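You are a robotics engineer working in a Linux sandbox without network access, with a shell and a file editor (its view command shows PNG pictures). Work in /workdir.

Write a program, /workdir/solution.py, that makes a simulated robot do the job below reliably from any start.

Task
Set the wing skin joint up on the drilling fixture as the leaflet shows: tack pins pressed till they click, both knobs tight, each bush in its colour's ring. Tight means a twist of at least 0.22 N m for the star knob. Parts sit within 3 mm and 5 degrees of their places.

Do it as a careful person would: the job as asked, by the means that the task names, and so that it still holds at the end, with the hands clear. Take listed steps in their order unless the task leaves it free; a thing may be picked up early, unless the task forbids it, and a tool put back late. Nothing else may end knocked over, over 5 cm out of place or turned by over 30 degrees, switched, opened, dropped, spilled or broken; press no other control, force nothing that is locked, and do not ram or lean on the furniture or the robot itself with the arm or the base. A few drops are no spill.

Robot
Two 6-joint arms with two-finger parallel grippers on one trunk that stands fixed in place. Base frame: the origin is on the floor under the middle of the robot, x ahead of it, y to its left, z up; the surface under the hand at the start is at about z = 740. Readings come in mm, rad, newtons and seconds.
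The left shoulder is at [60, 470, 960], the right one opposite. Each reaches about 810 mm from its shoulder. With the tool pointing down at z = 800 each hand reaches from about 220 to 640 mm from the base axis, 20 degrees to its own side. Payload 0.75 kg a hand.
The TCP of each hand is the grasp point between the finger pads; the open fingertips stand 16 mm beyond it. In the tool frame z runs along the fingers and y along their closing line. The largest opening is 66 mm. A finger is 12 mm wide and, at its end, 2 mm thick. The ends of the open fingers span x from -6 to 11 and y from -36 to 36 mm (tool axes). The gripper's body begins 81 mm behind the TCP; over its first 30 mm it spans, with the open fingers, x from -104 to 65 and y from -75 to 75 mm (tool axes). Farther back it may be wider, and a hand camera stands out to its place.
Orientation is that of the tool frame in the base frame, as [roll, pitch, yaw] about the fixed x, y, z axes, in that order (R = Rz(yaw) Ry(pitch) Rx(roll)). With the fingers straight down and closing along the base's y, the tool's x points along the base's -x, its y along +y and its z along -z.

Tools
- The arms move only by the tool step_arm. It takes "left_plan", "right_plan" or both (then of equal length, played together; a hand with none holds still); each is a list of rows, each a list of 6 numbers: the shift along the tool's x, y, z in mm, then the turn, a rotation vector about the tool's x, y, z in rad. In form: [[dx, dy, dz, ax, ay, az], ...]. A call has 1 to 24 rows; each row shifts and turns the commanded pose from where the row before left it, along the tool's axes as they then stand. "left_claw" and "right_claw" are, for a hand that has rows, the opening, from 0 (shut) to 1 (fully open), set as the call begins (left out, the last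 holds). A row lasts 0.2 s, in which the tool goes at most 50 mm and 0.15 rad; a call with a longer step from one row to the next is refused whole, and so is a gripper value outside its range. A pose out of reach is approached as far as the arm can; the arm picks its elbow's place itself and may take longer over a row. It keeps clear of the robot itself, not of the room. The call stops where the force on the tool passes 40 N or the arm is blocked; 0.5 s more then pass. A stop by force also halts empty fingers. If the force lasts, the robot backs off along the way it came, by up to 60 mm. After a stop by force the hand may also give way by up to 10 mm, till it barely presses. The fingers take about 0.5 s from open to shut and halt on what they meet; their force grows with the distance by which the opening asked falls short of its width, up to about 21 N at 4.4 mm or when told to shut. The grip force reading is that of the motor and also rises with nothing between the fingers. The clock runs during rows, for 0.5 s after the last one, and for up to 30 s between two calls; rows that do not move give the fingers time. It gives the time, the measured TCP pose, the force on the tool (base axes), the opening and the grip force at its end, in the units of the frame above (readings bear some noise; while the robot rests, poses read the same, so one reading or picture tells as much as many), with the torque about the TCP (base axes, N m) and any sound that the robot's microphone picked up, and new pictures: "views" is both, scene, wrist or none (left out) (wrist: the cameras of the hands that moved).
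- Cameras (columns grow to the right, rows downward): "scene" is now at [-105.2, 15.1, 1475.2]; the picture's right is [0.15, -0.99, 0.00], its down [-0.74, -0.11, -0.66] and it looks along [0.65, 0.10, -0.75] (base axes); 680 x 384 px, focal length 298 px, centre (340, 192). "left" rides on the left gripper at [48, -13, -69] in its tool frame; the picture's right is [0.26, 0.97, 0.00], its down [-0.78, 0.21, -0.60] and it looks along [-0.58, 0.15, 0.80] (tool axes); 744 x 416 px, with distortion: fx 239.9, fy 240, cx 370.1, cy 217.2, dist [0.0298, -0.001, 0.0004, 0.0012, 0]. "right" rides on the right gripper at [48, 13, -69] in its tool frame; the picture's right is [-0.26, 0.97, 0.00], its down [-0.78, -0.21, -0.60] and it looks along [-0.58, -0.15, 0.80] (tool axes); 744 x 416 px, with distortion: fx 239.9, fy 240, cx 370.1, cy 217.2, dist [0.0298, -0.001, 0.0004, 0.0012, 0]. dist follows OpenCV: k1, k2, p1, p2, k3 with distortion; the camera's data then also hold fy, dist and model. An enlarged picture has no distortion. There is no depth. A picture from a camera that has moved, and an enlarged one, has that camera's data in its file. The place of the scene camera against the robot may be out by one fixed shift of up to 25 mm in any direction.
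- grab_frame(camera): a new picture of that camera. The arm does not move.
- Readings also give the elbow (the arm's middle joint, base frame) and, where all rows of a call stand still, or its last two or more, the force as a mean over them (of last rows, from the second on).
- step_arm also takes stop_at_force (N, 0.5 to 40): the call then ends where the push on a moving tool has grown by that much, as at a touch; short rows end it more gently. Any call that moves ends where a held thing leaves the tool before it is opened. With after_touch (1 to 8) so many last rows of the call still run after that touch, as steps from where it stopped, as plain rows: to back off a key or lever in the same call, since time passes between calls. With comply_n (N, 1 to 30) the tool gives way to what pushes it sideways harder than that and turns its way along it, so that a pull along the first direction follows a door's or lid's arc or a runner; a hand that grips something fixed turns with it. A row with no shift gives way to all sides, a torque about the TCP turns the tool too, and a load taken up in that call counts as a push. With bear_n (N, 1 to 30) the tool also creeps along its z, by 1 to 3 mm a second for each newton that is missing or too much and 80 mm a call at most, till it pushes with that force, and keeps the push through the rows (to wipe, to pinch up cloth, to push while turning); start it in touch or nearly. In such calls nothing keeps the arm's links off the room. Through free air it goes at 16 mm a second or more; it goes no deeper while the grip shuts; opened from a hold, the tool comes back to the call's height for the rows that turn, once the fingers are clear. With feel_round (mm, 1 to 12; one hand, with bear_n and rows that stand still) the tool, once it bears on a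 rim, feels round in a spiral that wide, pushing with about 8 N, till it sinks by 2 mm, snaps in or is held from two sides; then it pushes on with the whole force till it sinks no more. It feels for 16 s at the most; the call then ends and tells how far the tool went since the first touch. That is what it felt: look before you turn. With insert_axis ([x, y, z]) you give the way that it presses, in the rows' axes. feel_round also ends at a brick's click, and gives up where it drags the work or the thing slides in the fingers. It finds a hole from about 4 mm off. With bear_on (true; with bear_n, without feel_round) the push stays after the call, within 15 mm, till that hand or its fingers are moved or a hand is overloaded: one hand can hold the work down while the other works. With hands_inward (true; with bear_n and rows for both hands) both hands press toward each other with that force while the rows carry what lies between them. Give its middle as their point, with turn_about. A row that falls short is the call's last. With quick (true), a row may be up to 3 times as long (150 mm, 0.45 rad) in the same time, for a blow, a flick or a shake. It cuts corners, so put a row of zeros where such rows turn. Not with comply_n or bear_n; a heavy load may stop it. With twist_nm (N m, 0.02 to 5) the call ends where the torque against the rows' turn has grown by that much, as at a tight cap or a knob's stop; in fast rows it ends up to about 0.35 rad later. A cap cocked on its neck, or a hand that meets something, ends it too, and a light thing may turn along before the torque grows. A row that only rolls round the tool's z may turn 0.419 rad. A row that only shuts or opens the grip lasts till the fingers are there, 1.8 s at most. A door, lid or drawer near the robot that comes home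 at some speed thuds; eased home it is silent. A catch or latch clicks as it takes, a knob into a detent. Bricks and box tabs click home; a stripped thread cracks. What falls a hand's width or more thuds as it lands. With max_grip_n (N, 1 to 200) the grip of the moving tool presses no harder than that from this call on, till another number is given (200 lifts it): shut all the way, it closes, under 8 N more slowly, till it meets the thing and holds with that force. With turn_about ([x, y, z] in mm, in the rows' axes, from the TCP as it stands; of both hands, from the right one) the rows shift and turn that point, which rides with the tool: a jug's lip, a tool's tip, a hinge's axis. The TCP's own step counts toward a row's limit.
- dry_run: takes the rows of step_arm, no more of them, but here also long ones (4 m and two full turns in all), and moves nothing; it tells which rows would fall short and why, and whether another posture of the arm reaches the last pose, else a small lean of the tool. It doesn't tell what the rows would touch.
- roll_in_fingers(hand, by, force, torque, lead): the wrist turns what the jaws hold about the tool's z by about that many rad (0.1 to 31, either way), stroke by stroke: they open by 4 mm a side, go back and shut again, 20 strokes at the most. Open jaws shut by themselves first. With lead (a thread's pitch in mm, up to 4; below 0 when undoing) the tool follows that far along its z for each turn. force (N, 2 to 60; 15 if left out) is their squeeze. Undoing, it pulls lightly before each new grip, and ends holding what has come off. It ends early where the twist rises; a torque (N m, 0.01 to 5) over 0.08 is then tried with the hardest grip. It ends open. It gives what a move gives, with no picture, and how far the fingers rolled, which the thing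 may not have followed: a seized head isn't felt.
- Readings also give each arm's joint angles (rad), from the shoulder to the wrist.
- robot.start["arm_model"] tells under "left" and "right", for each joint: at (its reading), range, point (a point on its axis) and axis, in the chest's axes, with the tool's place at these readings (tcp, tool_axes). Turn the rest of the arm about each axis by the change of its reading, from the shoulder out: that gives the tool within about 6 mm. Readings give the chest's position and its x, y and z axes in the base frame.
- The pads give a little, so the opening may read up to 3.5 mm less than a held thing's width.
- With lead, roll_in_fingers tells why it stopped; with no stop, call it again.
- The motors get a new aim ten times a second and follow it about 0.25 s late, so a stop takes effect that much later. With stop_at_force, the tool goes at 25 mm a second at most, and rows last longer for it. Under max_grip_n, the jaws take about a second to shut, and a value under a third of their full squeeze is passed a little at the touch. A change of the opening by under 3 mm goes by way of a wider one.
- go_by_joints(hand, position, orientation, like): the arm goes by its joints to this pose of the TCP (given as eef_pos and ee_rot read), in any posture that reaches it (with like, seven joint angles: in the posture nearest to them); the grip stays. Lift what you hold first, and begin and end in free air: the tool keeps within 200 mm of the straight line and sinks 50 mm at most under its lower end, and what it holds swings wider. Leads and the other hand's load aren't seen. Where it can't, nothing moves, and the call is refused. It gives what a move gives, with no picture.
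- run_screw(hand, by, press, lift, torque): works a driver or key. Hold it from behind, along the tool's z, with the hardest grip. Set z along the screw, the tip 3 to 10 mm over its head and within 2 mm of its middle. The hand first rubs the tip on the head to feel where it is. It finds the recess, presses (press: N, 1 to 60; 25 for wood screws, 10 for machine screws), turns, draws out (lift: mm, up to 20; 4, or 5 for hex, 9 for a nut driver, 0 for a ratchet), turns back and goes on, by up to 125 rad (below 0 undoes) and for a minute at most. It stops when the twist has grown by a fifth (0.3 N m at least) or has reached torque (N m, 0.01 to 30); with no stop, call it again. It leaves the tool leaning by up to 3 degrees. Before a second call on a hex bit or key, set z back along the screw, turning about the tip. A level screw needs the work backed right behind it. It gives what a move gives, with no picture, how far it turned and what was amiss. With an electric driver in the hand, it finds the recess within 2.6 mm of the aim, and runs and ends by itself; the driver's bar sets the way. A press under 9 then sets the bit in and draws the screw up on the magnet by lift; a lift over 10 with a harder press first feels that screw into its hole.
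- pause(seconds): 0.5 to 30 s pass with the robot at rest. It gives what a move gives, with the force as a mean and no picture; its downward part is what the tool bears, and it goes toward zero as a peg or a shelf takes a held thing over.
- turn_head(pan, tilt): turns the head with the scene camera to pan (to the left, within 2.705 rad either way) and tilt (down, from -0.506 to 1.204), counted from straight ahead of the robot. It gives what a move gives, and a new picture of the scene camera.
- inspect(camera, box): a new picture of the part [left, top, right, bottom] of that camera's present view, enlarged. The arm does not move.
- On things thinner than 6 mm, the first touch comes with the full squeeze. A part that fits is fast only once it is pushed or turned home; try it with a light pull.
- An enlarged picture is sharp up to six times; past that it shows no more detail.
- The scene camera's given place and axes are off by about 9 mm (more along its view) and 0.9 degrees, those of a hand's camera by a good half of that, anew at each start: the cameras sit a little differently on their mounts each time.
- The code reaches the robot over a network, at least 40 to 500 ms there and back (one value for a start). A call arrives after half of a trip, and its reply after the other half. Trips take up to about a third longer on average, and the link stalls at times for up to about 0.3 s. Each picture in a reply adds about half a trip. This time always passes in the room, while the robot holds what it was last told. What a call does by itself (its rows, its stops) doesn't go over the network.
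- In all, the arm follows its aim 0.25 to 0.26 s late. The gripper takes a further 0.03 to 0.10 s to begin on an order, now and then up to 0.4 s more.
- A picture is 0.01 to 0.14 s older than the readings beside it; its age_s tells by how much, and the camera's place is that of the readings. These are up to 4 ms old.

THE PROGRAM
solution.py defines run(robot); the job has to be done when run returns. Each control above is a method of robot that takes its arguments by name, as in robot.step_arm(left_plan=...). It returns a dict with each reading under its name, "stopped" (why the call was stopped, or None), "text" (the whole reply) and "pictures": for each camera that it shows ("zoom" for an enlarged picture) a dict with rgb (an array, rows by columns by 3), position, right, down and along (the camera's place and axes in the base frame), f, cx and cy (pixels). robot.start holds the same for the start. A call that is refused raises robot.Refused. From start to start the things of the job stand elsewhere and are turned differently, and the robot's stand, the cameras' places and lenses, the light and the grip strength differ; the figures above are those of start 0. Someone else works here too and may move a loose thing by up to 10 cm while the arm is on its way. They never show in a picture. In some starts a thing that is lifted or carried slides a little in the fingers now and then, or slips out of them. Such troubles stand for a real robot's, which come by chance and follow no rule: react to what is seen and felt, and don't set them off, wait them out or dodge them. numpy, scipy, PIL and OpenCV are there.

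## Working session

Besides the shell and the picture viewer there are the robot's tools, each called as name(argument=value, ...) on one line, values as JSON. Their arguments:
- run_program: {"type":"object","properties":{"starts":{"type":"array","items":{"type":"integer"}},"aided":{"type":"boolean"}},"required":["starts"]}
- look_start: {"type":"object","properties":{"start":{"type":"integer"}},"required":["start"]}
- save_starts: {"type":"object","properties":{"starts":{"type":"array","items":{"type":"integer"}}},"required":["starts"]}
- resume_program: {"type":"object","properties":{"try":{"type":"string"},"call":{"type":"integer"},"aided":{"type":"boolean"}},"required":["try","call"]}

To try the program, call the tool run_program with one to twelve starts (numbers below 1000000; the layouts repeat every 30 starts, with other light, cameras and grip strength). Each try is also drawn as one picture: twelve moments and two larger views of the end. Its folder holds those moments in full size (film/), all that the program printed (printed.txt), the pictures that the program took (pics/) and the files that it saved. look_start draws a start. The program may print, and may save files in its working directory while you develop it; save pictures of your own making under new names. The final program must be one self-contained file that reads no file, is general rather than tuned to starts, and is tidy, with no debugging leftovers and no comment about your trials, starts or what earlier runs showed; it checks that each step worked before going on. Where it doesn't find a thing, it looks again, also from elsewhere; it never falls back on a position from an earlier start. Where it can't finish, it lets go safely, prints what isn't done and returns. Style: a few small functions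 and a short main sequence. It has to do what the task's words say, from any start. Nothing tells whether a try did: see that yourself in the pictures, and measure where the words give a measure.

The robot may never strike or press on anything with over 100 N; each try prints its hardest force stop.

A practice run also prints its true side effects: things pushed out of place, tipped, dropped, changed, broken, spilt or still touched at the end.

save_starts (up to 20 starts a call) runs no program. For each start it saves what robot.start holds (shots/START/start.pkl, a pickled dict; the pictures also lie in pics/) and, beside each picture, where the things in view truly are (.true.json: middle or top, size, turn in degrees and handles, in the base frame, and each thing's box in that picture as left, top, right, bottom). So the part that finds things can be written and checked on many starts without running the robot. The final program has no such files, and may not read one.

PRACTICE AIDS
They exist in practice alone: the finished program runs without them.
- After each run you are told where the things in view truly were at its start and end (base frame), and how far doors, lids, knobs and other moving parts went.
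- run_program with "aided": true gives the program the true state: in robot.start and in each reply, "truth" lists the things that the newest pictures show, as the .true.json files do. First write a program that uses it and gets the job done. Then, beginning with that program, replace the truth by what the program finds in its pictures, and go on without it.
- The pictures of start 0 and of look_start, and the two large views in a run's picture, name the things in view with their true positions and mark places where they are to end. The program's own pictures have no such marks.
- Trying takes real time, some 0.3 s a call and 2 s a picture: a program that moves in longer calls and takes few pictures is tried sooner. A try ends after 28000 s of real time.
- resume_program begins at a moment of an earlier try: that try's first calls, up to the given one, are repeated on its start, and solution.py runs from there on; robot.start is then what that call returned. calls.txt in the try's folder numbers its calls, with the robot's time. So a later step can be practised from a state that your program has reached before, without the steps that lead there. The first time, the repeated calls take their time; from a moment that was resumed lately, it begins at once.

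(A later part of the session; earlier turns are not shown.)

```bash
cd /workdir && cat src/e_arm.py src/g_cell.py
```

```text
# ---------------------------------------------------------------- the arms

PINCH = np.array([2.8, 0., 11.])
WIDEST = 66.
STRETCH = 592.
LAG = np.array([-.006, -.009, 0, 0, -.003, 0])
REVERSAL = np.array([0, -.023, -.021, 0, .009, 0])
STIFFNESS = np.array([160, 165, 120, 45, 50, 7]) * 1e3
EASING = tuple(np.linspace(1, 0, 15) ** 2)


def between(start, end, share):
    return nudged(start, gap(start, end) * share)


class Arm:
    """An arm with soft joints. Its readings are off, and a Kalman filter learns by how much from its camera."""

    def __init__(self, cell, name, side):
        self.cell, self.name, self.side = cell, name, side
        self.shoulder = np.array([60., 470. * side, 960.])
        self.home = pose((340, 500 * side, 1060), hand_axes(0, 0))
        self.hand, self.links = Body('palm'), [Body('link'), Body('link')]
        self.fingers = [Body(('finger', side), parent=self.hand) for side in SIDES]
        self.errors, self.doubt = np.zeros(21), np.eye(21)
        self.reading, self.command, self.rest, self.held = self.home, None, None, None
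        self.read(cell.robot.start)
        self.lens = cell.robot.start['pictures'][name]
        self.camera = Body('camera', inv(self.reading) @ camera_frame(self.lens), self.hand)

    def joints(self, frame):
        return joints_for(self.shoulder, frame)[0]

    def effects(self, reading):
        """How far each of the errors moves the hand off a reading: of the joints, tool, base and a local rest."""
        return np.c_[jacobian(self.shoulder, self.joints(reading)) * (.02, .02, .025, .05, .04, .06),
                     loose(3, 1, reading[:3, :3]), loose((14, 14, 4), 0), loose(.7, .25)]

    def read(self, reply):
        reading = pose(reply[self.name + '_eef_pos'], Rotation.from_euler('xyz', reply[self.name + '_ee_rot']).as_matrix())
        kept = np.r_[np.ones(15), np.full(6, np.exp(-norm(gap(self.reading, reading) * np.repeat((1, 200), 3)) / 200))]
        self.errors, self.doubt = kept * self.errors, np.outer(kept, kept) * self.doubt + np.diag(1 - kept ** 2)
        self.reading, self.width = reading, reply[self.name + '_grip_width']
        self.force, self.angles = np.array(reply[self.name + '_ft_force']), reply[self.name + '_joint angles']
        self.hand.frame = nudged(reading, self.effects(reading) @ self.errors)
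        for finger, side in zip(self.fingers, SIDES):
            finger.local = pose((0, side * self.width / 2, 0))
        frames = links(self.shoulder, self.joints(self.hand.frame))
        self.links[0].frame, self.links[1].frame = frames[1], frames[3]

    def prior(self):
        effects = self.effects(self.reading)
        return np.linalg.cholesky(effects @ self.doubt @ effects.T + np.diag(np.repeat((.2, .001), 3)) ** 2)

    def learn(self, fit):
        effects, before = self.effects(self.reading), fit.free[self.hand] @ fit.free[self.hand].T
        gain = self.doubt @ effects.T @ inv(before)
        self.errors = self.errors + gain @ gap(fit.first[self.hand], self.hand.frame)
        self.doubt = self.doubt - gain @ (before - fit.spread(self.hand)) @ gain.T

    def reading_at(self, frame):
        reading = frame
        for _ in range(3):
            reading = nudged(frame, -self.effects(reading) @ self.errors)
        return reading

    def twist(self, reading, turns):
        return jacobian(self.shoulder, self.joints(reading)) @ turns

    def command_for(self, frame):
        reading = self.reading_at(frame)
        return nudged(reading, self.twist(reading, LAG))

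    def way_to(self, body, goal):
        """The change of the reading that brings the hand, or what it holds, onto a frame."""
        return gap(self.reading, self.reading_at(goal @ inv(body.frame) @ self.hand.frame))

    def poised(self, upward):
        """The command under which friction just keeps the arm from sinking (0) or from rising (1)."""
        return nudged(self.reading, self.rest + upward * self.twist(self.reading, REVERSAL))

    def anchor(self):
        """Rows only shift the commanded pose; this sets it to a known one, under which the arm stays where it is."""
        self.rest = self.twist(self.reading, LAG)
        self.command = self.within_reach(self.poised(.2))
        self.cell.call('go_by_joints', hand=self.name, position=self.command[:3, 3].tolist(), like=self.angles,
                       orientation=Rotation.from_matrix(self.command[:3, :3]).as_euler('xyz').tolist())

    def wrist(self, frame):
        return frame[:3, 3] - HAND * frame[:3, 2] - self.shoulder

    def within_reach(self, command):
        return shifted(command, self.wrist(command) * min(603 / norm(self.wrist(command)) - 1, 0))

    def headroom(self, frame, stretch):
        """How far the hand can go straight up from a frame till the arm is stretched so far."""
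        x, y, z = self.wrist(self.reading_at(frame))
        return np.sqrt(max(stretch ** 2 - x * x - y * y, 0)) - z

    def row_to(self, frame):
        """The row that takes the command to a frame, rounded as the robot does."""
        step = inv(self.command) @ frame
        shift, angles = step[:3, 3].round(1), np.radians(np.degrees(turn_of(step[:3, :3])).round(2))
        self.command = self.command @ pose(shift, turn(angles))
        return [*shift.tolist(), *angles.tolist()]

    def send(self, commands, opening=None, **options):
        """Leads the commanded pose through some frames; tells why that stopped early, if it did."""
        path = []
        for start, end in zip([self.command] + commands, commands):
            count = int(max(norm(gap(start, end)[:3]) / 45, norm(gap(start, end)[3:]) / .14)) + 1
            path += [between(start, end, (i + 1) / count) for i in range(count)]
        if opening is not None:
            options[self.name + '_claw'] = float(np.clip(opening / WIDEST, 0, 1))
        for first in range(0, len(path), 24):
            options[self.name + '_plan'] = [self.row_to(self.within_reach(frame)) for frame in path[first:first + 24]]
            reply = self.cell.call('step_arm', **options)
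            if reply['stopped'] or 'bear_n' in options or 'out of reach' in reply['text']:
                self.anchor()
            if reply['stopped']:
                return reply['stopped']

    def move(self, commands, opening=None, **options):
        """As send, where nothing is expected in the way."""
        stopped = self.send(commands, opening, **options)
        if stopped:
            raise Trouble(f'the {self.name} arm stopped: {stopped}')

    def grip(self, opening):
        self.send([self.command] * 4, opening)

    def grips(self, part):
        return abs(self.width - GRIPS[part.kind][1]) < min(4.5, GRIPS[part.kind][1] / 2)

    def route(self, goal):
        """Frames that lead up, across above all that is in the way, and down to just above the goal."""
        relief = Relief([thing for thing in self.cell.things if thing is not self.held])
        carried = [self.hand, *self.fingers] + [self.held] * bool(self.held)
        points = apply(inv(self.hand.frame), np.concatenate([body.outline() for body in carried]))
        start, end = self.joints(self.hand.frame), self.joints(goal)
        count = int(max(norm(gap(self.hand.frame, goal)[:3]) / 28, np.abs(end - start).max() / .09)) + 3
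        shares, routes = (1 - np.cos(np.linspace(0, np.pi, count))) / 2, []
        for bend in (0, .15, .3, .45):
            frames = [links(self.shoulder, start + (end - start) * share
                            + bend * np.sin(np.pi * share) * np.array([0, -1, 1.4, 0, 0, 0]))[-1] for share in shares]
            needed = np.array([frame[2, 3] + max(45 - relief.clearance(apply(frame, points), 20), 0) for frame in frames])
            so_far, ahead = np.maximum.accumulate(needed), np.maximum.accumulate(needed[::-1])[::-1]
            ceiling = np.array([frame[2, 3] + self.headroom(frame, 580) for frame in frames])
            heights = maximum_filter1d(np.minimum(ahead, np.maximum(so_far, ceiling)), 3)
            routes.append((heights.max() + 100 * bend, [shifted(f, UP * (z - f[2, 3])) for f, z in zip(frames, heights)]))
        return min(routes, key=lambda route: route[0])[1]

    def land(self, before, last, opening=None):
        """Comes down onto a commanded pose so that each joint's friction ends up on the same side every time."""
        sides = np.sign(self.joints(shifted(last, UP)) - self.joints(last))[[2, 2, 3, 2, 5]]
        back = np.r_[UP * 24, 0, 0, 0] + self.twist(last, np.r_[.018, sides * (-.012, .024, .012, -.012, .016)])
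        self.move(before + [nudged(last, back * share) for share in (.6, 1)[:2 * (not before)] + EASING], opening)
        self.rest = gap(self.reading, self.command)

    def travel(self, goal, opening=None):
        commands = [self.command_for(frame) for frame in self.route(goal)]
        up = [shifted(self.command, UP * z) for z in np.arange(8, commands[0][2, 3] - self.command[2, 3], 16)]
        self.land(up + commands[:1] + commands, self.command_for(goal), opening)

    def settle(self, body, goal, tolerance):
        """Brings the hand, or what it holds, onto a frame."""
        half = LONG.get(body.kind, 0)
        slack = np.array([.006, .006, 0] if half else [.012, .012, .03])
        for tries in range(8):
            miss = gap(body.frame, goal)
            off = max(norm(miss[:2] + np.cross(miss[3:], goal[:3, 0] * half * side)[:2]) for side in SIDES)
            note(f'settle {body.kind} off {off:.2f} miss {miss[:3].round(1)} {(miss[3:] * 1e3).round()}')  #dev
            if off < tolerance * (1 + tries / 8) and -12 < miss[2] < 2.5 and norm(miss[3:5]) < .025:
                return
            miss[3:] -= np.clip(miss[3:], -slack, slack)
            miss *= 1 if tries == 0 else .7 if tries == 1 else .5
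            self.land([], nudged(self.poised(0), self.way_to(body, nudged(body.frame, miss))))
        if norm(gap(body.frame, goal)[:2]) > 3 * tolerance + 1:
            raise Trouble(f'the {self.name} hand does not get to its place')

    def slide(self, height, lead=12):
        """Straight up or down by a height, or till something holds the soft arm back by the lead. Tells what is left."""
        way = self.way_to(self.hand, shifted(self.hand.frame, UP * height)) / abs(height)
        start, level, sent, left = self.poised(height > 0), self.reading[2, 3], 0, abs(height)
        while left > 1.5 + (height > 0) * 3 and sent + left - abs(height) < lead - 2.5:
            step = min(lead - (sent + left - abs(height)), left)
            self.move([nudged(start, way * (sent + step * share)) for share in (.05, .25, .5, .7, .9, 1)])
            sent, left = sent + step, abs(height) - (self.reading[2, 3] - level) * np.sign(height)
        return left

    def feel(self, force, reach=4):
        """Presses straight down and feels round for a hole."""
        self.send([self.command] * 2, bear_n=force, feel_round=reach, insert_axis=(-self.hand.frame[2, :3]).tolist())

    def shake(self, way, upward):
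        """Tugs along a way and back, also crosswise, under a steady upward force: that frees what hangs on a narrow ledge."""
        levers, start = jacobian(self.shoulder, self.joints(self.reading))[:3], self.poised(upward > 0)
        tugs = [side * 8 * turn(UP * angle) @ way for angle in (0, .9, -.9, 1.57, 0) for side in SIDES]
        commands = [nudged(start, self.twist(self.reading, (tug + UP * upward) @ levers / STIFFNESS)) for tug in [0] + tugs + [0]]
        self.move([command for command in commands for _ in range(2)])

    def roll(self, angle, rows=23, **options):
        """Turns the hand about its own axis; tells why that stopped early, if it did."""
        return self.send([self.command @ flat(0, 0, 0, angle * (k + 1) / rows) for k in range(rows)], **options)


# ---------------------------------------------------------------- looking

class Cell:
    """The robot, and what is known of the things on the bench."""

    def __init__(self, robot):
        self.robot, self.things, self.placed, self.eye, self.heard = robot, [], [], Body('camera'), ''
        self.arms = [Arm(self, 'left', 1), Arm(self, 'right', -1)]

    def call(self, control, **arguments):
        try:
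            self.reply = getattr(self.robot, control)(**arguments)
        except self.robot.Refused as refusal:
            raise Trouble(f'{control} was refused: {refusal}') from None
        self.heard += str(self.reply.get('heard', ''))
        for arm in self.arms:
            arm.read(self.reply)
        return self.reply

    def find(self, kind):
        return [thing for thing in self.things if thing.kind == kind]

    def loose_parts(self, kind):
        return [thing for thing in self.find(kind) if thing not in self.placed]

    def scene(self):
        return self.things + [body for arm in self.arms for body in arm.fingers + [arm.hand] + arm.links]

    def view(self, points, arm=None):
        """An enlarged picture that shows the points, from a hand's camera or else from the head's."""
        name, camera, lens = (arm.name, arm.camera, arm.lens) if arm else ('scene', self.eye, self.lens)
        seen = apply(inv(camera.frame), points)
        pixels = lens['f'] * seen[:, :2] / np.maximum(seen[:, 2:], 20) + (lens['cx'], lens['cy'])
        size = np.array(lens['rgb'].shape[1::-1])
        half = np.clip((np.ptp(pixels, axis=0) / size).max() / 2, 1 / 12, .45) * size
        middle = np.clip((pixels.min(0) + pixels.max(0)) / 2, half, size - half)
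        box = np.r_[middle - half, middle + half].astype(int).tolist()
        return View(self.robot.inspect(camera=name, box=box)['pictures']['zoom'], camera)

    def bench_views(self):
        return [self.view([(x, y + side * 270, TABLE) for x in (215, 900) for side in SIDES]) for y in (480, 0, -480)]

    def look(self, arm, points, bodies, free=(), from_head=False):
        """Fits the hand's true frame, and those of the free bodies, to new pictures."""
        views = [self.view(points, arm)] + ([self.view(points)] if from_head else [])
        free = {arm.hand: arm.prior(), **dict(free), **({self.eye: loose(.3, .04)} if from_head else {})}
        snapshot(self, views, bodies, free)  #dev
        fit = Fit(views, bodies, self.scene(), free)
        show(fit)  #dev
        return fit


def around(place, reach):
    return place + np.r_[np.eye(3), -np.eye(3)] * reach


def park(cell, *arms):
    for arm in arms or cell.arms:
        if norm(arm.hand.place - arm.home[:3, 3]) > 60:
            arm.travel(arm.home)


def candidates(cell, kind, views, fallen):
    """Groups of frames that a missing thing may have, each group at one spot."""
    relief, middle = Relief(cell.things, cell=2.), cell.things[0].place[1] if cell.things else 0
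    region = np.array([(250, middle - 630), (860, middle + 630)])
    if kind == 'pin':
        yield from ([seat.frame] for seat in free_seats(cell, Body('pin')))
    if fallen and kind in TUMBLES:
        for place, eye in patches(kind, views, cell.scene(), region):
            yield [frame for tilt in [0] * (kind != 'pin') + TUMBLES[kind] for posture in postures(kind, tilt)
                   for frame in grounded(kind, shifted(posture, place), eye, relief)]
    elif kind != 'pin':
        for guess in guesses(kind, views, cell.scene(), region):
            frames = [guess] if kind in ('leaflet', 'fixture') else grounded(kind, guess, cell.eye.place, relief)
            yield [frame @ spin for frame in frames for spin in spins(1 + (kind == 'skin')) if fallen or frame[2, 3] < TABLE + 2]


def search_for(cell, kind, views, fallen):
    """The likeliest thing of a kind that is not yet known, and how like it the views are."""
    best, scene = (0., None), cell.scene()
    for frames in filter(None, candidates(cell, kind, views, fallen)):
        bodies, sights = [Body(kind, frame) for frame in frames], views
        if len(bodies) > 4:
            sights = views[3:] + [cell.view(around(bodies[0].middle, 60))]
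            bodies = sorted(bodies, key=lambda body: -coverage(body, sights, scene))[:9]
        for body in bodies:
            shift = 12 if kind == 'leaflet' else 1 if kind == 'pin' and body.upright else 4
            score = likeness(body, sights, scene, resting(body, shift, 10 if kind in TUMBLES else 2.5))
            if fallen: note(f'  maybe {score:.2f} {body.middle.round()} {body.frame[:3, 2].round(2)}')  #dev
            if all(norm(other.middle - body.middle) > 11 for other in cell.things if other.kind in TUMBLES):
                best = max(best, (score, body), key=lambda found: found[0])
        if best[0] > .55:
            break
    return best


def find_missing(cell, views, kinds, fallen=False):
    """Adds to the known things what the views show of those that are missing."""
    for kind in kinds:
        while len(cell.find(kind)) < WANTED[kind]:
            score, body = search_for(cell, kind, views, fallen)
            note(f'find {kind} {score:.2f} {body and (body.middle.round(1), body.frame[:3, 2].round(2))}')  #dev
            if score < .3:
                break
            cell.things.append(body)


def look_from_above(cell, kind):
    """Looks through the hands' cameras for a thing that the head's does not show."""
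    fixture, views = cell.things[0], cell.bench_views()
    for arm in cell.arms[::-1]:
        for x, y in ((-40, 200), (60, 400)):
            spot = fixture.place + (x, y * arm.side, 0)
            arm.travel(pose(spot + (-60, 0, 280), hand_axes(-.3 * arm.side, 0)), WIDEST)
            fit = cell.look(arm, around(spot, 250), cell.things)
            arm.learn(fit)
            fit.views[0].camera = Body('camera', arm.camera.frame)
            known = len(cell.things)
            find_missing(cell, views + fit.views, [kind], True)
            if len(cell.things) > known:
                return
        park(cell, arm)


def survey(cell):
    """Finds everything on the bench; the parts' known sizes correct the head camera's tilt and height."""
    cell.lens = cell.call('turn_head', pan=0, tilt=.88)['pictures']['scene']
    cell.eye.frame = camera_frame(cell.lens)
    views = cell.bench_views()
    for kinds in (['fixture'], list(WANTED)[:6]):
        find_missing(cell, views, kinds)
        if not cell.find('fixture'):
            raise Trouble('no fixture is to be seen')
        Fit(views, cell.things, cell.scene(), {cell.eye: loose((0, 0, 12), (.8, .8, 0)),
                                              **{thing: resting(thing, 10, 1) for thing in cell.things}},
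            2 if len(kinds) == 1 else 0)
    find_missing(cell, views, WANTED)


def calibrate_camera(cell, arm):
    """Finds a hand camera's place on the hand from its sight of the fingers."""
    prior = loose(3, .5)
    for opening in (WIDEST, 24):
        arm.grip(opening)
        view = cell.view(around(arm.hand.place, 45), arm)
        view.smooth = np.maximum(view.smooth, 70)
        fit = Fit([view], arm.fingers, arm.fingers, {arm.camera: prior})
        for seed in range(1, 7):
            if fit.support()[0] < .9:
                fit = fit.again(seed)
        show(fit)  #dev
        prior = np.linalg.cholesky(fit.spread(arm.camera))


def calibrate_arm(cell, arm):
    """Learns an arm's errors from its sight of the fixture in several postures."""
    fixture, good = cell.things[0], 0
    for y, z, heading, lean in ((130, 130, .9, .3), (90, 110, 1.55, .5), (170, 110, .1, 0), (60, 110, .7, .75),
                                (150, 150, 1.2, .1), (120, 120, .5, .3)):
        arm.travel(pose(fixture.place + (-50, y * arm.side, z), hand_axes(-heading * arm.side, lean)), WIDEST)
        fit = cell.look(arm, around(fixture.place, 200), cell.things[:6])
        if fit.support()[0] > .5:
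            arm.learn(fit)
            good += 1
        else:
            fit.undo()
        if good == 4:
            return
    raise Trouble(f'the {arm.name} camera does not make the fixture out')
```

```bash
cd /workdir && cat src/h_plan.py src/i_skills.py
```

```text
# ---------------------------------------------------------------- choosing an arm and a grasp

EASY = 8
GRIPS = dict(board=((0, 0, 10), 50), skin=((0, 12, 13), 4), stringer=((0, 0, 13), 4), jig=((0, 0, 8.5), 58),
             pin=((0, 0, 40), 12.8), spacer=((0, 0, 13), 22), knob=((0, 0, 18), 37),
             **{colour: ((0, 0, 38), 20) for colour in BUSHES})


class Seat:
    """Where a part belongs, on a support or on the bench, and how far above that it starts to go in."""

    def __init__(self, kind, support, local, entry):
        self.kind, self.support, self.local, self.entry = kind, support, local, entry

    @property
    def frame(self):
        return self.support.frame @ self.local if self.support else self.local


def spins(count):
    return [flat(0, 0, 0, 2 * np.pi * k / count) for k in range(count)]


def grasps(kind, fallen):
    """Frames of the hand in the part's, each with how awkward it is."""
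    if fallen:
        for lean, roll, back in itertools.product((90, 45, 50, 40, 55, 60, 70, 135, 130, 140, 120), (0, np.pi), (0, 3)):
            axes = hand_axes(0, np.radians(lean)) @ about('z', roll)
            yield back + 2 * (lean != 90), pose(GRIPS[kind][0], axes) @ pose(-PINCH - UP * back)
        return
    for heading in (0, np.pi)[:1 + (kind == 'skin')]:
        for back in (0, 15, 30, 45) if kind == 'skin' else (0,):
            for lean in np.radians(np.arange(0, 56, 5)):
                place = np.add(GRIPS[kind][0], (-back * np.cos(heading), 0, 0))
                yield (lean / .5) ** 2 + (back / 10) ** 2, pose(place, hand_axes(heading, lean)) @ pose(-PINCH)


def strain(arm, hand):
    """How awkward a frame of the hand is for the arm."""
    if hand[2, 2] > -.4 or abs(hand[2, 1]) > .2 or norm(arm.wrist(hand)) > STRETCH + 25:
        return np.inf
    reading = nudged(hand, -arm.effects(hand) @ arm.errors)
    (q, low), (_, high) = (joints_for(arm.shoulder, shifted(reading, UP * z)) for z in (0, 60))
    if max(low, high) > STRETCH or (q < LOWEST).any() or (q > HIGHEST).any():
        return np.inf
    return ((max(low - 550, 0) / 16) ** 2 + (max(q[1] - 1.05, 0) / .05) ** 2 + (.3 / q[4]) ** 2 + (q[3] / 1.5) ** 2
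            + (q[5] / 2) ** 4 + (hand[2, 1] / .12) ** 2)


class Site:
    """The room for a hand around a part, where it is or where it is to be."""

    def __init__(self, cell, part, frame, count):
        others = [thing for thing in cell.things if thing is not part]
        self.frames, self.width = [frame @ spin for spin in spins(count)], GRIPS[part.kind][1]
        self.for_fingers = Relief(others, frame[:3, 3], 170, 1.)
        self.for_palm = Relief(others + [Body(part.kind, frame)], frame[:3, 3], 330, 3.)

    def crowding(self, hand, opening):
        fingers = apply(hand, np.concatenate([outline_of(('finger', side), 4) + (0, side * opening / 2, 0) for side in SIDES]))
        palm = apply(hand, outline_of('palm', 10))
        return (sum(cost for margin, cost in ((1, np.inf), (3, 6), (6, 2)) if self.for_fingers.clearance(fingers, margin) < .5)
                + sum(cost for margin, cost in ((3, np.inf), (9, 4), (18, 1)) if self.for_palm.clearance(palm, margin) < margin))

    def best(self, arm, grasp, gaps=(16, 9)):
        """The least cost of a grasp here, with the part's frame and the opening for it."""
        best = np.inf, None, None
        for cost, frame in sorted(((strain(arm, frame @ grasp), frame) for frame in self.frames), key=lambda found: found[0]):
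            for rank, extra in enumerate(gaps):
                if cost + rank < best[0]:
                    opening = min(self.width + extra, WIDEST)
                    best = min(best, (cost + rank + self.crowding(frame @ grasp, opening), frame, opening),
                               key=lambda found: found[0])
        return best


def seat_site(cell, part, seat, above=0):
    return Site(cell, part, shifted(seat.frame, UP * above), TURNS[part.kind] if part.kind in LONG else 24)


def plan(cell, part, seat):
    """The best way to carry a part to a seat with one hand: its cost, the arm, the grasp and the opening."""
    source = Site(cell, part, part.frame, TURNS.get(part.kind, 24) if part.upright else 24)
    target = seat_site(cell, part, seat)
    best = np.inf, None, None, None
    for (cost, grasp), arm in itertools.product(grasps(part.kind, not part.upright), cell.arms):
        if cost < best[0]:
            taking, frame, opening = source.best(arm, grasp)
            if cost + taking < best[0]:
                best = min(best, (cost + taking + target.best(arm, grasp, (8,))[0], arm, inv(part.frame) @ frame @ grasp, opening),
                           key=lambda found: found[0])
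    return best


def free_spots(cell, part):
    """Clear places on the bench for a part, beginning in front of the fixture, where both arms reach best."""
    relief, (x, y, z) = Relief([thing for thing in cell.things if thing is not part]), cell.things[0].place
    spots = [flat(x - back, y + side, z, np.radians(yaw)) for back in (165, 135, 60, -20) for side in range(-480, 481, 40)
             for yaw in ((90, -90, 45, -45, 0, 180) if part.kind in LONG else (0,))[::1 + (TURNS.get(part.kind) == 2)]]
    spots = [spot for spot in spots if relief.clearance(apply(spot, outline_of(part.kind, 12)), 28) > -8]
    return sorted(spots, key=lambda spot: norm(spot[:2, 3] - (x - 200, 0)))


def free_seats(cell, part):
    """Places where a part can be left standing. A pin has to stand in a spacer or in its block."""
    if part.kind != 'pin':
        return [Seat(part.kind, None, spot, 0) for spot in free_spots(cell, part)]
    holes = ([Seat('pin', spacer, flat(0, 0, 6), 18) for spacer in cell.loose_parts('spacer') if spacer.upright]
             + [Seat('pin', block, flat(x, y, 14), 18) for block in cell.find('block') for x, y in BLOCK_HOLES])
    return [hole for hole in holes if all(norm(pin.place - hole.frame[:3, 3]) > 20 for pin in cell.find('pin') if pin is not part)]


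def stop_over(cell, part, stops, seat=None):
    """The best of some stops for a part, on its way to a seat if one is given, with the cost of the whole way."""
    best, start = (np.inf, None), part.frame
    for stop in stops[:60]:
        cost = plan(cell, part, stop)[0]
        if cost < best[0]:
            part.frame = stop.frame
            best = min(best, (cost + (plan(cell, part, seat)[0] if seat else 0), stop), key=lambda found: found[0])
            part.frame = start
        if best[0] < EASY * (1 if part.upright else 1.7):
            break
    return best


# ---------------------------------------------------------------- taking and setting down

ROLL = .32


def focus(body, frame):
    """Points that a picture has to take in to show a part at a frame, and what is next to it."""
    reach, top = LONG.get(body.kind, 0) + 15, outline_of(body.kind, 12)[:, 2].max() + 18
    return np.r_[around(apply(frame, UP * 15), 48), apply(frame, [(-reach, 0, 0), (reach, 0, 0), (0, 0, top)])]


def pick(cell, arm, part, grasp, opening):
    hand = part.frame @ grasp
    above = part.outline()[:, 2].max() - hand[2, 3] + 22
    arm.travel(shifted(hand, UP * (above + 10)), opening)
    fit = cell.look(arm, focus(part, part.frame), [part], {part: resting(part, 1.5, 1 if part.kind in LONG else 5)})
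    for seed in (1, 2):
        if fit.support()[0] < .55:
            fit = fit.again(seed, {part: resting(part, 3, 2 if part.kind in LONG else 10)})
    if fit.support()[0] < .45:
        fit.undo()
        cell.things.remove(part)
        raise Trouble(f'the {part.kind} is not where it was')
    arm.learn(fit)
    hand = part.frame @ grasp
    arm.settle(arm.hand, shifted(hand, UP * above), 1.3)
    if arm.slide(hand[2, 3] - arm.hand.place[2]) > 4:
        raise Trouble(f'the fingers met something above the {part.kind}')
    arm.grip(0)
    note(f'pick width {arm.width} miss {gap(arm.hand.frame, hand).round(3)}')  #dev
    if not arm.grips(part):
        raise Trouble(f'the fingers missed the {part.kind}')
    part.attach(arm.hand)
    arm.held = part
    part.local = shifted(part.local, (0, -apply(part.local, GRIPS[part.kind][0])[1], 0))
    if arm.slide(30, 22) > 12:
        raise Trouble(f'the {part.kind} does not come up')


def in_hand(arm, shift, pitch):
    """The prior of the held part: the jaws fix it across, but it may sit higher, or turned between them."""
    prior = loose((shift, .5, shift), (1.5, pitch, 1.5), arm.hand.frame[:3, :3], apply(arm.hand.frame, PINCH) - arm.held.place)
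    return np.c_[prior, loose(0, (0, 0, pitch * 1.5 * (arm.held.kind == 'knob')), arm.held.frame[:3, :3])]


def sight(cell, arm, seat):
    """Measures how the held part stands to its seat."""
    part = arm.held
    near = [thing for thing in [cell.things[0]] + cell.placed if seat.support]
    free = {seat.support: loose((.3, .3, 0), (0, 0, .1))} if seat.support in cell.placed else {}
    priors = [{part: in_hand(arm, shift, pitch)} for shift, pitch in ((1.2, 2), (4, 10), (4, 10), (9, 14), (9, 14))]
    fit = cell.look(arm, focus(part, shifted(part.frame, -UP * 12)), [part] + near, {**priors[0], **free}, from_head=True)
    for seed, prior in enumerate(priors[1:]):
        if fit.support(part)[0] < (.8 if part.kind in LONG else .55):
            fit = fit.again(seed, prior)
            note(f'again {fit.support(part)}')  #dev
    if fit.support(part)[0] < .45:
        fit.undo()
        if seat.support:
            raise Trouble(f'the {part.kind} is not seen in the fingers')
        return
    arm.learn(fit)
    note(f'in hand {gap(fit.first[part], part.local).round(3)} hand {gap(fit.first[arm.hand], arm.hand.frame).round(3)}')  #dev


def aim(cell, arm, seat):
    """The seat's frame, turned as suits the arm best."""
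    cost, frame, _ = seat_site(cell, arm.held, seat, 5).best(arm, inv(arm.held.local), (6,))
    if cost == np.inf:
        raise Trouble(f'the {seat.kind} cannot be set down as it sits in the fingers')
    return pose(axes=(inv(seat.frame) @ frame)[:3, :3])


def misses(part, goal):
    """How far the two ends of a part are from their places."""
    ends = np.outer(SIDES, (LONG.get(part.kind, 0), 0, 0))
    return apply(part.frame, ends) - apply(goal, ends)


def heights(part, goal):
    return misses(part, goal)[:, 2]


def catch_studs(cell, arm, seat, goal):
    """Rolled about its length, a bar wedges on a stud's tip, so its other end still bears while that feels for its stud."""
    arm.slide(seat.entry - heights(arm.held, goal).mean() - 8)
    for _ in range(3):
        arm.feel(8, 3)
        sight(cell, arm, seat)
        report(arm, goal, 'felt')  #dev
        if np.abs(misses(arm.held, goal)[:, :2]).max() > 5 or np.ptp(heights(arm.held, goal)) > 16:
            break
        if heights(arm.held, goal).max() < seat.entry - 3.2:
            return True
    return False


def level(arm, goal, lift):
    """Takes the roll out of a held bar."""
    for share in (1 / 3, 1 / 2, 1):
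        roll = turn_of((inv(goal) @ arm.held.frame)[:3, :3]) * (share, 0, 0)
        way = arm.way_to(arm.held, shifted(arm.held.frame @ pose(axes=turn(-roll)), UP * lift))
        arm.move([nudged(arm.command, way * (k + 1) / 6) for k in range(6)])


def push_home(cell, arm, seat, goal):
    """Lowers the held part, working it in where it is held up; tells whether it got to its seat."""
    part, cell.heard = arm.held, ''
    clicks = part.kind == 'pin' and seat.support.kind == 'fixture'
    for force in (0, 9, 10, 11, 12):
        left = heights(part, goal)
        if force and (part.kind in ('stringer', 'jig', 'spacer') and left.max() < seat.entry - 6):
            arm.shake(turn(UP * (force - 9) * .4) @ goal[:3, 1], -force / 2)
        elif force:
            arm.feel(force, 4 if left.mean() > seat.entry - 6 else 2)
        if not force or heights(part, goal).mean() > 7:
            arm.slide(-heights(part, goal).mean() - 9)
        if 'snap' in cell.heard:
            return True
        if part.kind in LONG or abs(heights(part, goal).mean()) > 3:
            sight(cell, arm, seat)
        report(arm, goal, f'pushed {force}')  #dev
        if heights(part, goal).max() < 3 and not clicks:
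            return True
    return False


def insert(cell, arm, seat):
    """Brings the held part over its seat and works it in."""
    part, spin = arm.held, aim(cell, arm, seat)
    on_studs = part.kind in ('stringer', 'jig') and seat.support
    roll = ROLL * np.sign((seat.frame @ spin)[0, 1]) if on_studs else 0
    rolled = spin @ pose(axes=turn((roll, 0, 0)))
    arm.travel(shifted(seat.frame @ rolled, UP * (seat.entry + 15)) @ inv(part.local))
    for _ in range(5):
        sight(cell, arm, seat)
        goal = seat.frame @ spin
        arm.settle(part, shifted(seat.frame @ rolled, UP * (seat.entry + 6)), 1.2 if seat.support else 4)
        if not seat.support:
            arm.slide(-heights(part, goal).mean() - 9)
            return
        caught = not on_studs or catch_studs(cell, arm, seat, goal)
        if on_studs:
            level(arm, goal, -3 if caught else 8)
        if caught and push_home(cell, arm, seat, goal):
            return
        if arm.slide(max(seat.entry + 14 - heights(part, goal).min(), 8), 24) > 8:
            break
    raise Trouble(f'the {part.kind} does not go in')


def nearest_spin(part, seat):
    return min((seat.frame @ spin for spin in spins(TURNS[part.kind] if part.kind in LONG else 72)),
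               key=lambda frame: norm(gap(frame, part.frame)[3:]))


def seated(part, seat):
    miss = misses(part, nearest_spin(part, seat))
    return part.upright and norm(miss[:, :2], axis=1).max() < 3.2 and np.abs(miss[:, 2]).max() < 2.6


def release(cell, arm, seat):
    """Lets go, draws the hand up and looks whether the part has stayed in its seat."""
    part, arm.held = arm.held, None
    part.attach(None)
    arm.move([arm.poised(.4)] * 2)
    arm.grip(arm.width + 9)
    part.frame = nearest_spin(part, seat)
    arm.slide(part.outline()[:, 2].max() - arm.hand.place[2] + 32, 40)
    fit = cell.look(arm, focus(part, part.frame), [part, cell.things[0]] + cell.placed,
                    {part: loose(1.5, 1 if part.kind in LONG else 3)}, from_head=bool(seat.support))
    note(f'released {part.kind} {fit.support(part)[0]:.2f} off {gap(fit.first[part], part.frame).round(3)}')  #dev
    arm.learn(fit)
    if seat.support and 'snap' not in cell.heard and not (fit.support(part)[0] > .35 and seated(part, seat)):
        raise Trouble(f'the {part.kind} has not stayed in its seat')
    part.local = fit.first[part]


def carry(cell, part, seat, way):
    cost, arm, grasp, opening = way
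    note(f'==== {seat.kind} {part.place.round()} -> {seat.frame[:3, 3].round()} cost {cost:.1f} {arm and (arm.name, np.degrees(np.arccos(-grasp[2, 2] * .9999)).round(), opening)}')  #dev
    if cost == np.inf:
        raise Trouble(f'the {part.kind} is out of reach')
    park(cell, cell.arms[arm.side > 0])
    pick(cell, arm, part, grasp, opening)
    insert(cell, arm, seat)
    release(cell, arm, seat)


# ---------------------------------------------------------------- the knobs

HALF_PITCH = .625
THREAD = 7.
TWIST = .3


def over_knob(arm, knob):
    """The most upright frame in which the hand can grasp a knob and give it half a turn, and how much that leans."""
    x, y, _ = knob.place - arm.shoulder
    for lean in np.arange(0, .3, .02):
        hand = pose(knob.place + UP * 21, hand_axes(np.arctan2(y, x), lean)) @ pose(-PINCH * UP)
        if arm.headroom(hand, 597) > 15:
            return lean, hand @ flat(0, 0, 0, (yaw_of(hand) - yaw_of(knob.frame)) % (np.pi / 3) - 2 * np.pi / 3)
    return np.inf, None


def knob_height(cell, arm, knob, seat):
    """Measures how far a knob on its stud is above the jig."""
    others = [thing for thing in [cell.things[0]] + cell.placed if thing is not knob]
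    fit = cell.look(arm, focus(knob, knob.frame), [knob] + others, {knob: loose((.4, .4, 1.5), (.5, .5, 18))}, from_head=True)
    for seed in range(1, 5):
        if fit.support(knob)[0] < .55:
            fit = fit.again(seed)
    if fit.support(knob)[0] < .45:
        fit.undo()
        raise Trouble('the knob is not seen on its stud')
    arm.learn(fit)
    note(f'@ knob {(knob.place - seat.frame[:3, 3] + UP * 7).round(1)} {fit.support(knob)[0]:.2f} hand {(apply(arm.hand.frame, PINCH * UP) - knob.place).round(1)}')  #dev
    return knob.place[2] - seat.frame[2, 3] + THREAD


def stroke(arm, knob, slowly):
    """Gives the knob half a turn at most; tells whether the twist stopped it while it was squarely in the fingers."""
    arm.grip(0)
    first, place = arm.joints(arm.reading)[5], arm.hand.place
    stopped = arm.roll(np.pi, 72 if slowly else 23, twist_nm=TWIST)
    turned = arm.joints(arm.reading)[5] - first
    square = arm.grips(knob) and norm((arm.hand.place - place)[:2]) < 5
    note(f'@ stroke {slowly} turned {turned:.2f} w {arm.width} moved {(arm.hand.place - place).round(1)} M {arm.cell.reply[arm.name + "_wrist_torque"][2]} {stopped and stopped[-90:-42]}')  #dev
    arm.grip(58)
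    knob.frame = knob.frame @ flat(0, 0, -HALF_PITCH * turned / np.pi, -turned)
    arm.roll(-turned if stopped else -np.pi)
    return 'tight' if square and stopped and 'twist' in stopped else 'turned' if square and not stopped else 'slipped'


def tighten(cell, knob, seat):
    """Runs a knob down, and turns it slowly until two new grips in a row meet the full twist."""
    arm = min(cell.arms, key=lambda arm: over_knob(arm, knob)[0])
    if over_knob(arm, knob)[1] is None:
        raise Trouble('the knob cannot be turned')
    park(cell, cell.arms[arm.side > 0])
    note(f'==== tighten lean {over_knob(arm, knob)[0]}')  #dev
    arm.travel(shifted(over_knob(arm, knob)[1], UP * 26), 58)
    height, tight = knob_height(cell, arm, knob, seat), 0
    for _ in range(9):
        hand = over_knob(arm, knob)[1]
        arm.settle(arm.hand, shifted(hand, UP * 14), 1.3)
        arm.slide(hand[2, 3] - arm.hand.place[2])
        for count in range(5):
            slowly = height - count * HALF_PITCH < 1.5
            outcome = stroke(arm, knob, slowly)
            if outcome != 'turned':
                break
        arm.slide(22, 30)
        height = knob_height(cell, arm, knob, seat)
        tight = tight + 1 if outcome == 'tight' and height < 1.3 else 0
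        if tight == 2:
            return
    raise Trouble('the knob does not get tight')
```

```bash
cd /workdir && cat src/j_main.py src/z_dev.py; cat tmp/pl.py tmp/o.sh tmp/ed.py tmp/base.py
```

```text
# ---------------------------------------------------------------- the job

def far_first(seats):
    return sorted(seats, key=lambda seat: -norm(seat.frame[:2, 3] - (60, -470)))


def leaflet_order(cell):
    """The seats, in the order in which they are to be filled."""
    fixture = cell.things[0]
    yield Seat('board', fixture, flat(0, 0, 12), 16)
    yield from [Seat('skin', fixture, flat(0, 38, 28), 11), Seat('skin', fixture, flat(0, -38, 28, np.pi), 11)]
    yield Seat('stringer', fixture, flat(0, 0, 32), 56)
    yield from far_first([Seat('pin', fixture, flat(100 * x, 21 * y, 18), 18) for x, y in CORNERS])
    yield from [Seat('spacer', fixture, flat(155 * x, 0, 36), 52) for x in SIDES]
    yield Seat('jig', fixture, flat(0, 0, 60), 28)
    yield from [Seat('knob', fixture, flat(155 * x, 0, 72 + THREAD), 9) for x in SIDES]
    yield from [Seat(colour, fixture, flat(x, y, 43), 29) for x, y, colour in RINGS]


def stand_up(cell, part):
    """Stands a fallen part up again, or else lays it so that this can be done next."""
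    stands = free_seats(cell, part)[:12]
    cost, stop = stop_over(cell, part, stands)
    if cost > 3 * EASY:
        lying = [shifted(posture, -UP * apply(posture, outline_of(part.kind, 12))[:, 2].min())
                 for posture in postures(part.kind, TUMBLES[part.kind][0], 8)]
        stops = [Seat(part.kind, None, spot @ posture, 0) for spot in free_spots(cell, Body('knob'))[:12:2] for posture in lying]
        stop = min((cost, stop), stop_over(cell, part, stops, stands[0]), key=lambda found: found[0])[1]
    if not stop:
        raise Trouble(f'the fallen {part.kind} cannot be grasped')
    carry(cell, part, stop, plan(cell, part, stop))


def choose(cell, seat):
    """The part for a seat: one that has gone astray, or else the handiest."""
    if not cell.loose_parts(seat.kind):
        look_from_above(cell, seat.kind)
    parts = cell.loose_parts(seat.kind)
    astray = [part for part in parts if not part.upright or (np.abs(apply(inv(cell.things[0].frame), part.place)[:2]) < (185, 85)).all()]
    if not parts:
        raise Trouble(f'no {seat.kind} is to be seen')
    return astray[0] if astray else min(parts, key=lambda part: plan(cell, part, seat)[0])


def fill(cell, seat):
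    """Brings a part to a seat, with a stop on the way if one hand cannot do it well."""
    part = choose(cell, seat)
    if seated(part, seat):
        return part
    for _ in range(3):
        if not part.upright:
            stand_up(cell, part)
    way = plan(cell, part, seat)
    if way[0] > EASY:
        stops = free_seats(cell, part)
        if part.kind == 'pin' and cell.loose_parts('spacer'):
            stops = [stop for stop in stops if stop.support.kind == 'spacer']
            stops += [Seat('pin', Body('spacer', spot), flat(0, 0, 6), 18) for spot in free_spots(cell, Body('spacer'))]
        cost, stop = stop_over(cell, part, stops, seat)
        note(f'direct {way[0]:.1f} stop-over {cost:.1f}')  #dev
        if cost + 5 < way[0]:
            if stop.support and stop.support not in cell.things:
                stop.support = fill(cell, Seat('spacer', None, stop.support.frame, 0))
            carry(cell, part, stop, plan(cell, part, stop))
            way = plan(cell, part, seat)
    carry(cell, part, seat, way)
    return part


def empty_hand(cell, arm):
    """Sets down what a hand still holds at a free place, unless it is stuck where it is; then opens the hand."""
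    part = arm.held
    with contextlib.suppress(Trouble):
        if part and arm.grips(part) and arm.slide(70, 22) < 10:
            for stop in free_seats(cell, part):
                if seat_site(cell, part, stop, 5).best(arm, inv(part.local), (6,))[0] < 3 * EASY:
                    insert(cell, arm, stop)
                    release(cell, arm, stop)
                    break
    if arm.held:
        arm.held = None
        part.attach(None)
        if not arm.grips(part):
            cell.things.remove(part)
    if norm(arm.hand.place - arm.home[:3, 3]) > 60:
        arm.send([arm.poised(.4)] * 4, arm.width + 10)
        arm.slide(40, 30)


def clear_hands(cell):
    for arm in cell.arms * 2:
        with contextlib.suppress(Trouble):
            empty_hand(cell, arm)
            park(cell, arm)


def review(cell):
    """Finds anew where the loose parts are."""
    views = cell.bench_views()
    for thing in cell.things[1:]:
        if thing not in cell.placed:
            frame = thing.frame  #dev
            score = likeness(thing, views, cell.scene(), resting(thing, 1.5, 1))
            note(f'check {thing.kind} {score:.2f} {gap(frame, thing.frame)[:3].round(1)}')  #dev
            if score < .3:
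                cell.things.remove(thing)
    find_missing(cell, views, WANTED, True)


def persist(cell, step, *arguments):
    """Does a step; after a mishap it clears the hands, looks again and tries anew."""
    for _ in range(6):
        try:
            return step(cell, *arguments)
        except Trouble as trouble:
            note(f'!! {trouble}')  #dev
            last = trouble
            clear_hands(cell)
            review(cell)
    raise last


def prepare(cell):
    for arm in cell.arms:
        arm.anchor()
        arm.travel(arm.home)
        calibrate_camera(cell, arm)
    survey(cell)
    for arm in cell.arms[::-1]:
        persist(cell, calibrate_arm, arm)
        park(cell, arm)


def run(robot):
    robot = dev_start(robot)  #dev
    cell, todo = Cell(robot), None
    try:
        prepare(cell)
        todo = list(leaflet_order(cell))
        todo = [seat for seat in todo if seat.kind in DEV['cfg'].get('only', seat.kind)]  #dev
        while todo:
            dev_go(cell, todo)  #dev
            seat = todo[0]
            cell.placed.append(persist(cell, fill, seat))
            if seat.kind == 'knob':
                persist(cell, tighten, cell.placed[-1], seat)
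            todo.pop(0)
    except Trouble as trouble:
        print(f'Not done: {", ".join(seat.kind for seat in todo) if todo else "the whole job"} ({trouble}).')
    clear_hands(cell)


# ---- development aids
import pickle as _pk, time as _tm, sys as _sys, types as _ty, os as _os, json as _js
np.set_printoptions(precision=3, suppress=True, linewidth=200)
_m = _sys.modules['sol'] = _ty.ModuleType('sol')
for _n, _c in list(globals().items()):
    if isinstance(_c, type) and _c.__module__ == Body.__module__ and _n != 'Body':
        setattr(_m, _n, _c)
_m.Body = Body
for _c in list(vars(_m).values()):
    if isinstance(_c, type): _c.__module__ = 'sol'
Cell.__getstate__ = lambda self: {k: v for k, v in self.__dict__.items() if k not in ('robot', 'reply')}
View.__getstate__ = lambda self: {k: v for k, v in self.__dict__.items() if k not in ('smooth', 'masks')}
def _set(self, d):
    self.__dict__.update(d); self.smooth = cv2.GaussianBlur(self.rgb.astype(np.float32), (0, 0), .8)
View.__setstate__ = _set
DEV = dict(n=0, t=0, t0=_tm.time(), on=False, cfg={})
class Logged:
    def __init__(self, robot):
        self.r = robot; self.Refused = robot.Refused; self.start = self.last = robot.start; self.f = open('log.pkl', 'wb')
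    def __getattr__(self, name):
        def call(**kw):
            DEV['n'] += 1
            rep = getattr(self.r, name)(**kw)
            DEV['t'] = rep.get('time_s', DEV['t'])
            _pk.dump((name, kw, {k: v for k, v in rep.items() if k != 'pictures'}, DEV['n']), self.f); self.f.flush()
            if rep.get('stopped'): note(f'   stopped: {rep["stopped"][:110]}')
            if name == 'go_by_joints': note(f'   anchor {np.round(np.subtract(rep[kw["hand"] + "_eef_pos"], self.last[kw["hand"] + "_eef_pos"]), 1)} F {self.last[kw["hand"] + "_ft_force"]} -> {rep[kw["hand"] + "_ft_force"]}')
            if 'left_eef_pos' in rep: self.last = rep
            extra = [l for l in rep['text'].split('\n') if not l.startswith(('left_', 'right_', 'time_s', 'chest', 'head pan', 'stopped', 'stops so far')) and 'joints allow' not in l]
            if extra and name not in ('inspect', 'turn_head'): note(f'   text: {" / ".join(extra)[:300]}')
            return rep
        return call
def note(text):
    if DEV['on']: DEV['out'].write(f'{DEV["n"]:4d} {DEV["t"]:6.0f} {_tm.time() - DEV["t0"]:5.0f} {text}\n')
    else: print(text)
def dev_start(robot):
    DEV['out'] = open('out.txt', 'w', buffering=1); DEV['on'] = True; _os.makedirs('dbg', exist_ok=True)
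    DEV['cfg'] = _js.load(open('/workdir/dev.json'))
    return Logged(robot)
def overlay(fit, k=0, s=1):
    e = fit.edges[k]; im = cv2.resize(e.view.rgb, None, fx=s, fy=s, interpolation=cv2.INTER_CUBIC)
    for p, ok in zip(e.pixels, fit.found[fit.source == k]):
        cv2.circle(im, tuple(np.rint(((p + .5) * s - .5) * 8).astype(int)), 8, (0, 255, 0) if ok else (255, 0, 255), -1, cv2.LINE_AA, 3)
    return im
def show(fit):
    note('look ' + ' '.join(f'{str(b.kind)[:8]} {fit.support(b)[0]:.2f}/{fit.support(b)[1]}' for b in fit.bodies if (fit.owner == b).any()) + f' |x| {norm(fit.x):.1f}')
    if DEV['on']:
        ims = [cv2.resize(overlay(fit, k), (744, 417)) for k in range(len(fit.views))]
        cv2.imwrite(f'dbg/{DEV["n"]:04d}.jpg', np.hstack(ims)[..., ::-1], [1, 92])
def snapshot(cell, *more):
    if DEV['on']: _pk.dump((cell, *more), open(f'dbg/{DEV["n"]:04d}.pkl', 'wb'))
def dev_go(cell, todo):
    _pk.dump(cell, open(f'state{DEV["n"]:04d}_{len(todo)}.pkl', 'wb'))
def dev_look(cell, arm, seat):
    part = arm.held
    fit = cell.look(arm, focus(part, part.frame), [part, cell.things[0]] + cell.placed, {part: in_hand(arm, 2, 5)}, from_head=True)
    g = min((gap(part.frame, seat.frame @ s) for s in spins(72)), key=lambda g: norm(g[3:]))
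    note(f'   devlook miss {g[:3].round(1)} {(g[3:] * 1e3).round()} in hand {gap(fit.first[part], part.local).round(3)}'); fit.undo()

def report(arm, goal, tag):
    part = arm.held; h = LONG.get(part.kind, 0); pts = np.array([(-h, 0, 0), (h, 0, 0)])
    e = apply(inv(goal) @ part.frame, pts) - pts
    r = turn_of((inv(goal) @ part.frame)[:3, :3])
    note(f'@ {tag} s {e[0, 0]:.1f} l {e[:, 1].round(1)} z {e[:, 2].round(1)} roll {r[0]:.2f} {r[1]:.2f} F {(arm.force @ goal[:3, :3]).round(1)}')
import sys,time,pickle; sys.path.insert(0,'/workdir')
exec(open('/workdir/solution.py').read())
class R: pass
def carry(cell,part,seat,way):
    global line
    line+=f' {seat.kind}{"" if seat.support else "*"}:{way[0]:.0f}{way[1].name[0] if way[1] else ""}{int(np.degrees(np.arccos(-way[2][2,2]*.9999))) if way[1] else ""}'
    part.frame=seat.frame
note=lambda t:0
for s in map(int,sys.argv[1:]):
    r=R(); r.start=pickle.load(open(f'/workdir/shots/{s}/start.pkl','rb'))
    cell=Cell(r); cell.things=[Body(k,f) for k,f in pickle.load(open(f'/workdir/tmp/layout{s}.pkl','rb'))]
    line=f'start {s} {cell.things[0].place[:2].round()}'; t=time.time()
    for seat in leaflet_order(cell):
        cell.placed.append(fill(cell,seat))
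    print(line,round(time.time()-t))
#!/bin/bash
# usage: o.sh run [extra-regex] : short log
grep -E "====|@|text:|released|pick w|Trouble|!!|direct|stopped: .*(limit|left the|blocked)${2:+|$2}" /workdir/runs/$1/out.txt | sed -E 's/np.float64//; s/ +/ /g; s/text: the (left|right) tool went since the first touch/went/' | cut -c1-130 | awk "NR<=${N:-45}"; tail -2 /workdir/runs/$1/printed.txt | cut -c1-200
def sub(f,a,b,n=1):
    s=open('/workdir/src/'+f).read(); assert s.count(a)>=1,(f,a); open('/workdir/src/'+f,'w').write(s.replace(a,b) if n==0 else s.replace(a,b,n))
def span(f,a,b,new):
    s=open('/workdir/src/'+f).read(); i=s.index(a); j=s.index(b,i+1) if b else len(s); open('/workdir/src/'+f,'w').write(s[:i]+new+s[j:])
import sys,time,pickle,glob; sys.path.insert(0,'/workdir')
exec(open('/workdir/solution.py').read())
def snap(run,n): return pickle.load(open(f'/workdir/runs/{run}/dbg/{n:04d}.pkl','rb'))
def crop(view,pt,marks,half=40,s=6,cols=None):
    c=np.rint(view.project(np.array(pt,float))).astype(int); im=np.pad(view.rgb,((200,200),(200,200),(0,0)))
    im=im[c[1]-half+200:c[1]+half+200,c[0]-half+200:c[0]+half+200]
    im=cv2.resize(im,None,fx=s,fy=s,interpolation=cv2.INTER_CUBIC)
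    for p in view.project(np.array(marks,float)):
        cv2.circle(im,tuple(np.rint((p-c+half+.5)*s-.5).astype(int)),1,(255,0,255),-1)
    return im
def save(ims,f='/workdir/tmp/a.png',cols=4):
    h=max(i.shape[0] for i in ims); w=max(i.shape[1] for i in ims); ims=[np.pad(i,((0,h-i.shape[0]),(0,w-i.shape[1]),(0,0))) for i in ims]
    cols=min(cols,len(ims))
    while len(ims)%cols: ims.append(ims[0]*0)
    cv2.imwrite(f,np.vstack([np.hstack(ims[i:i+cols]) for i in range(0,len(ims),cols)])[...,::-1])
```

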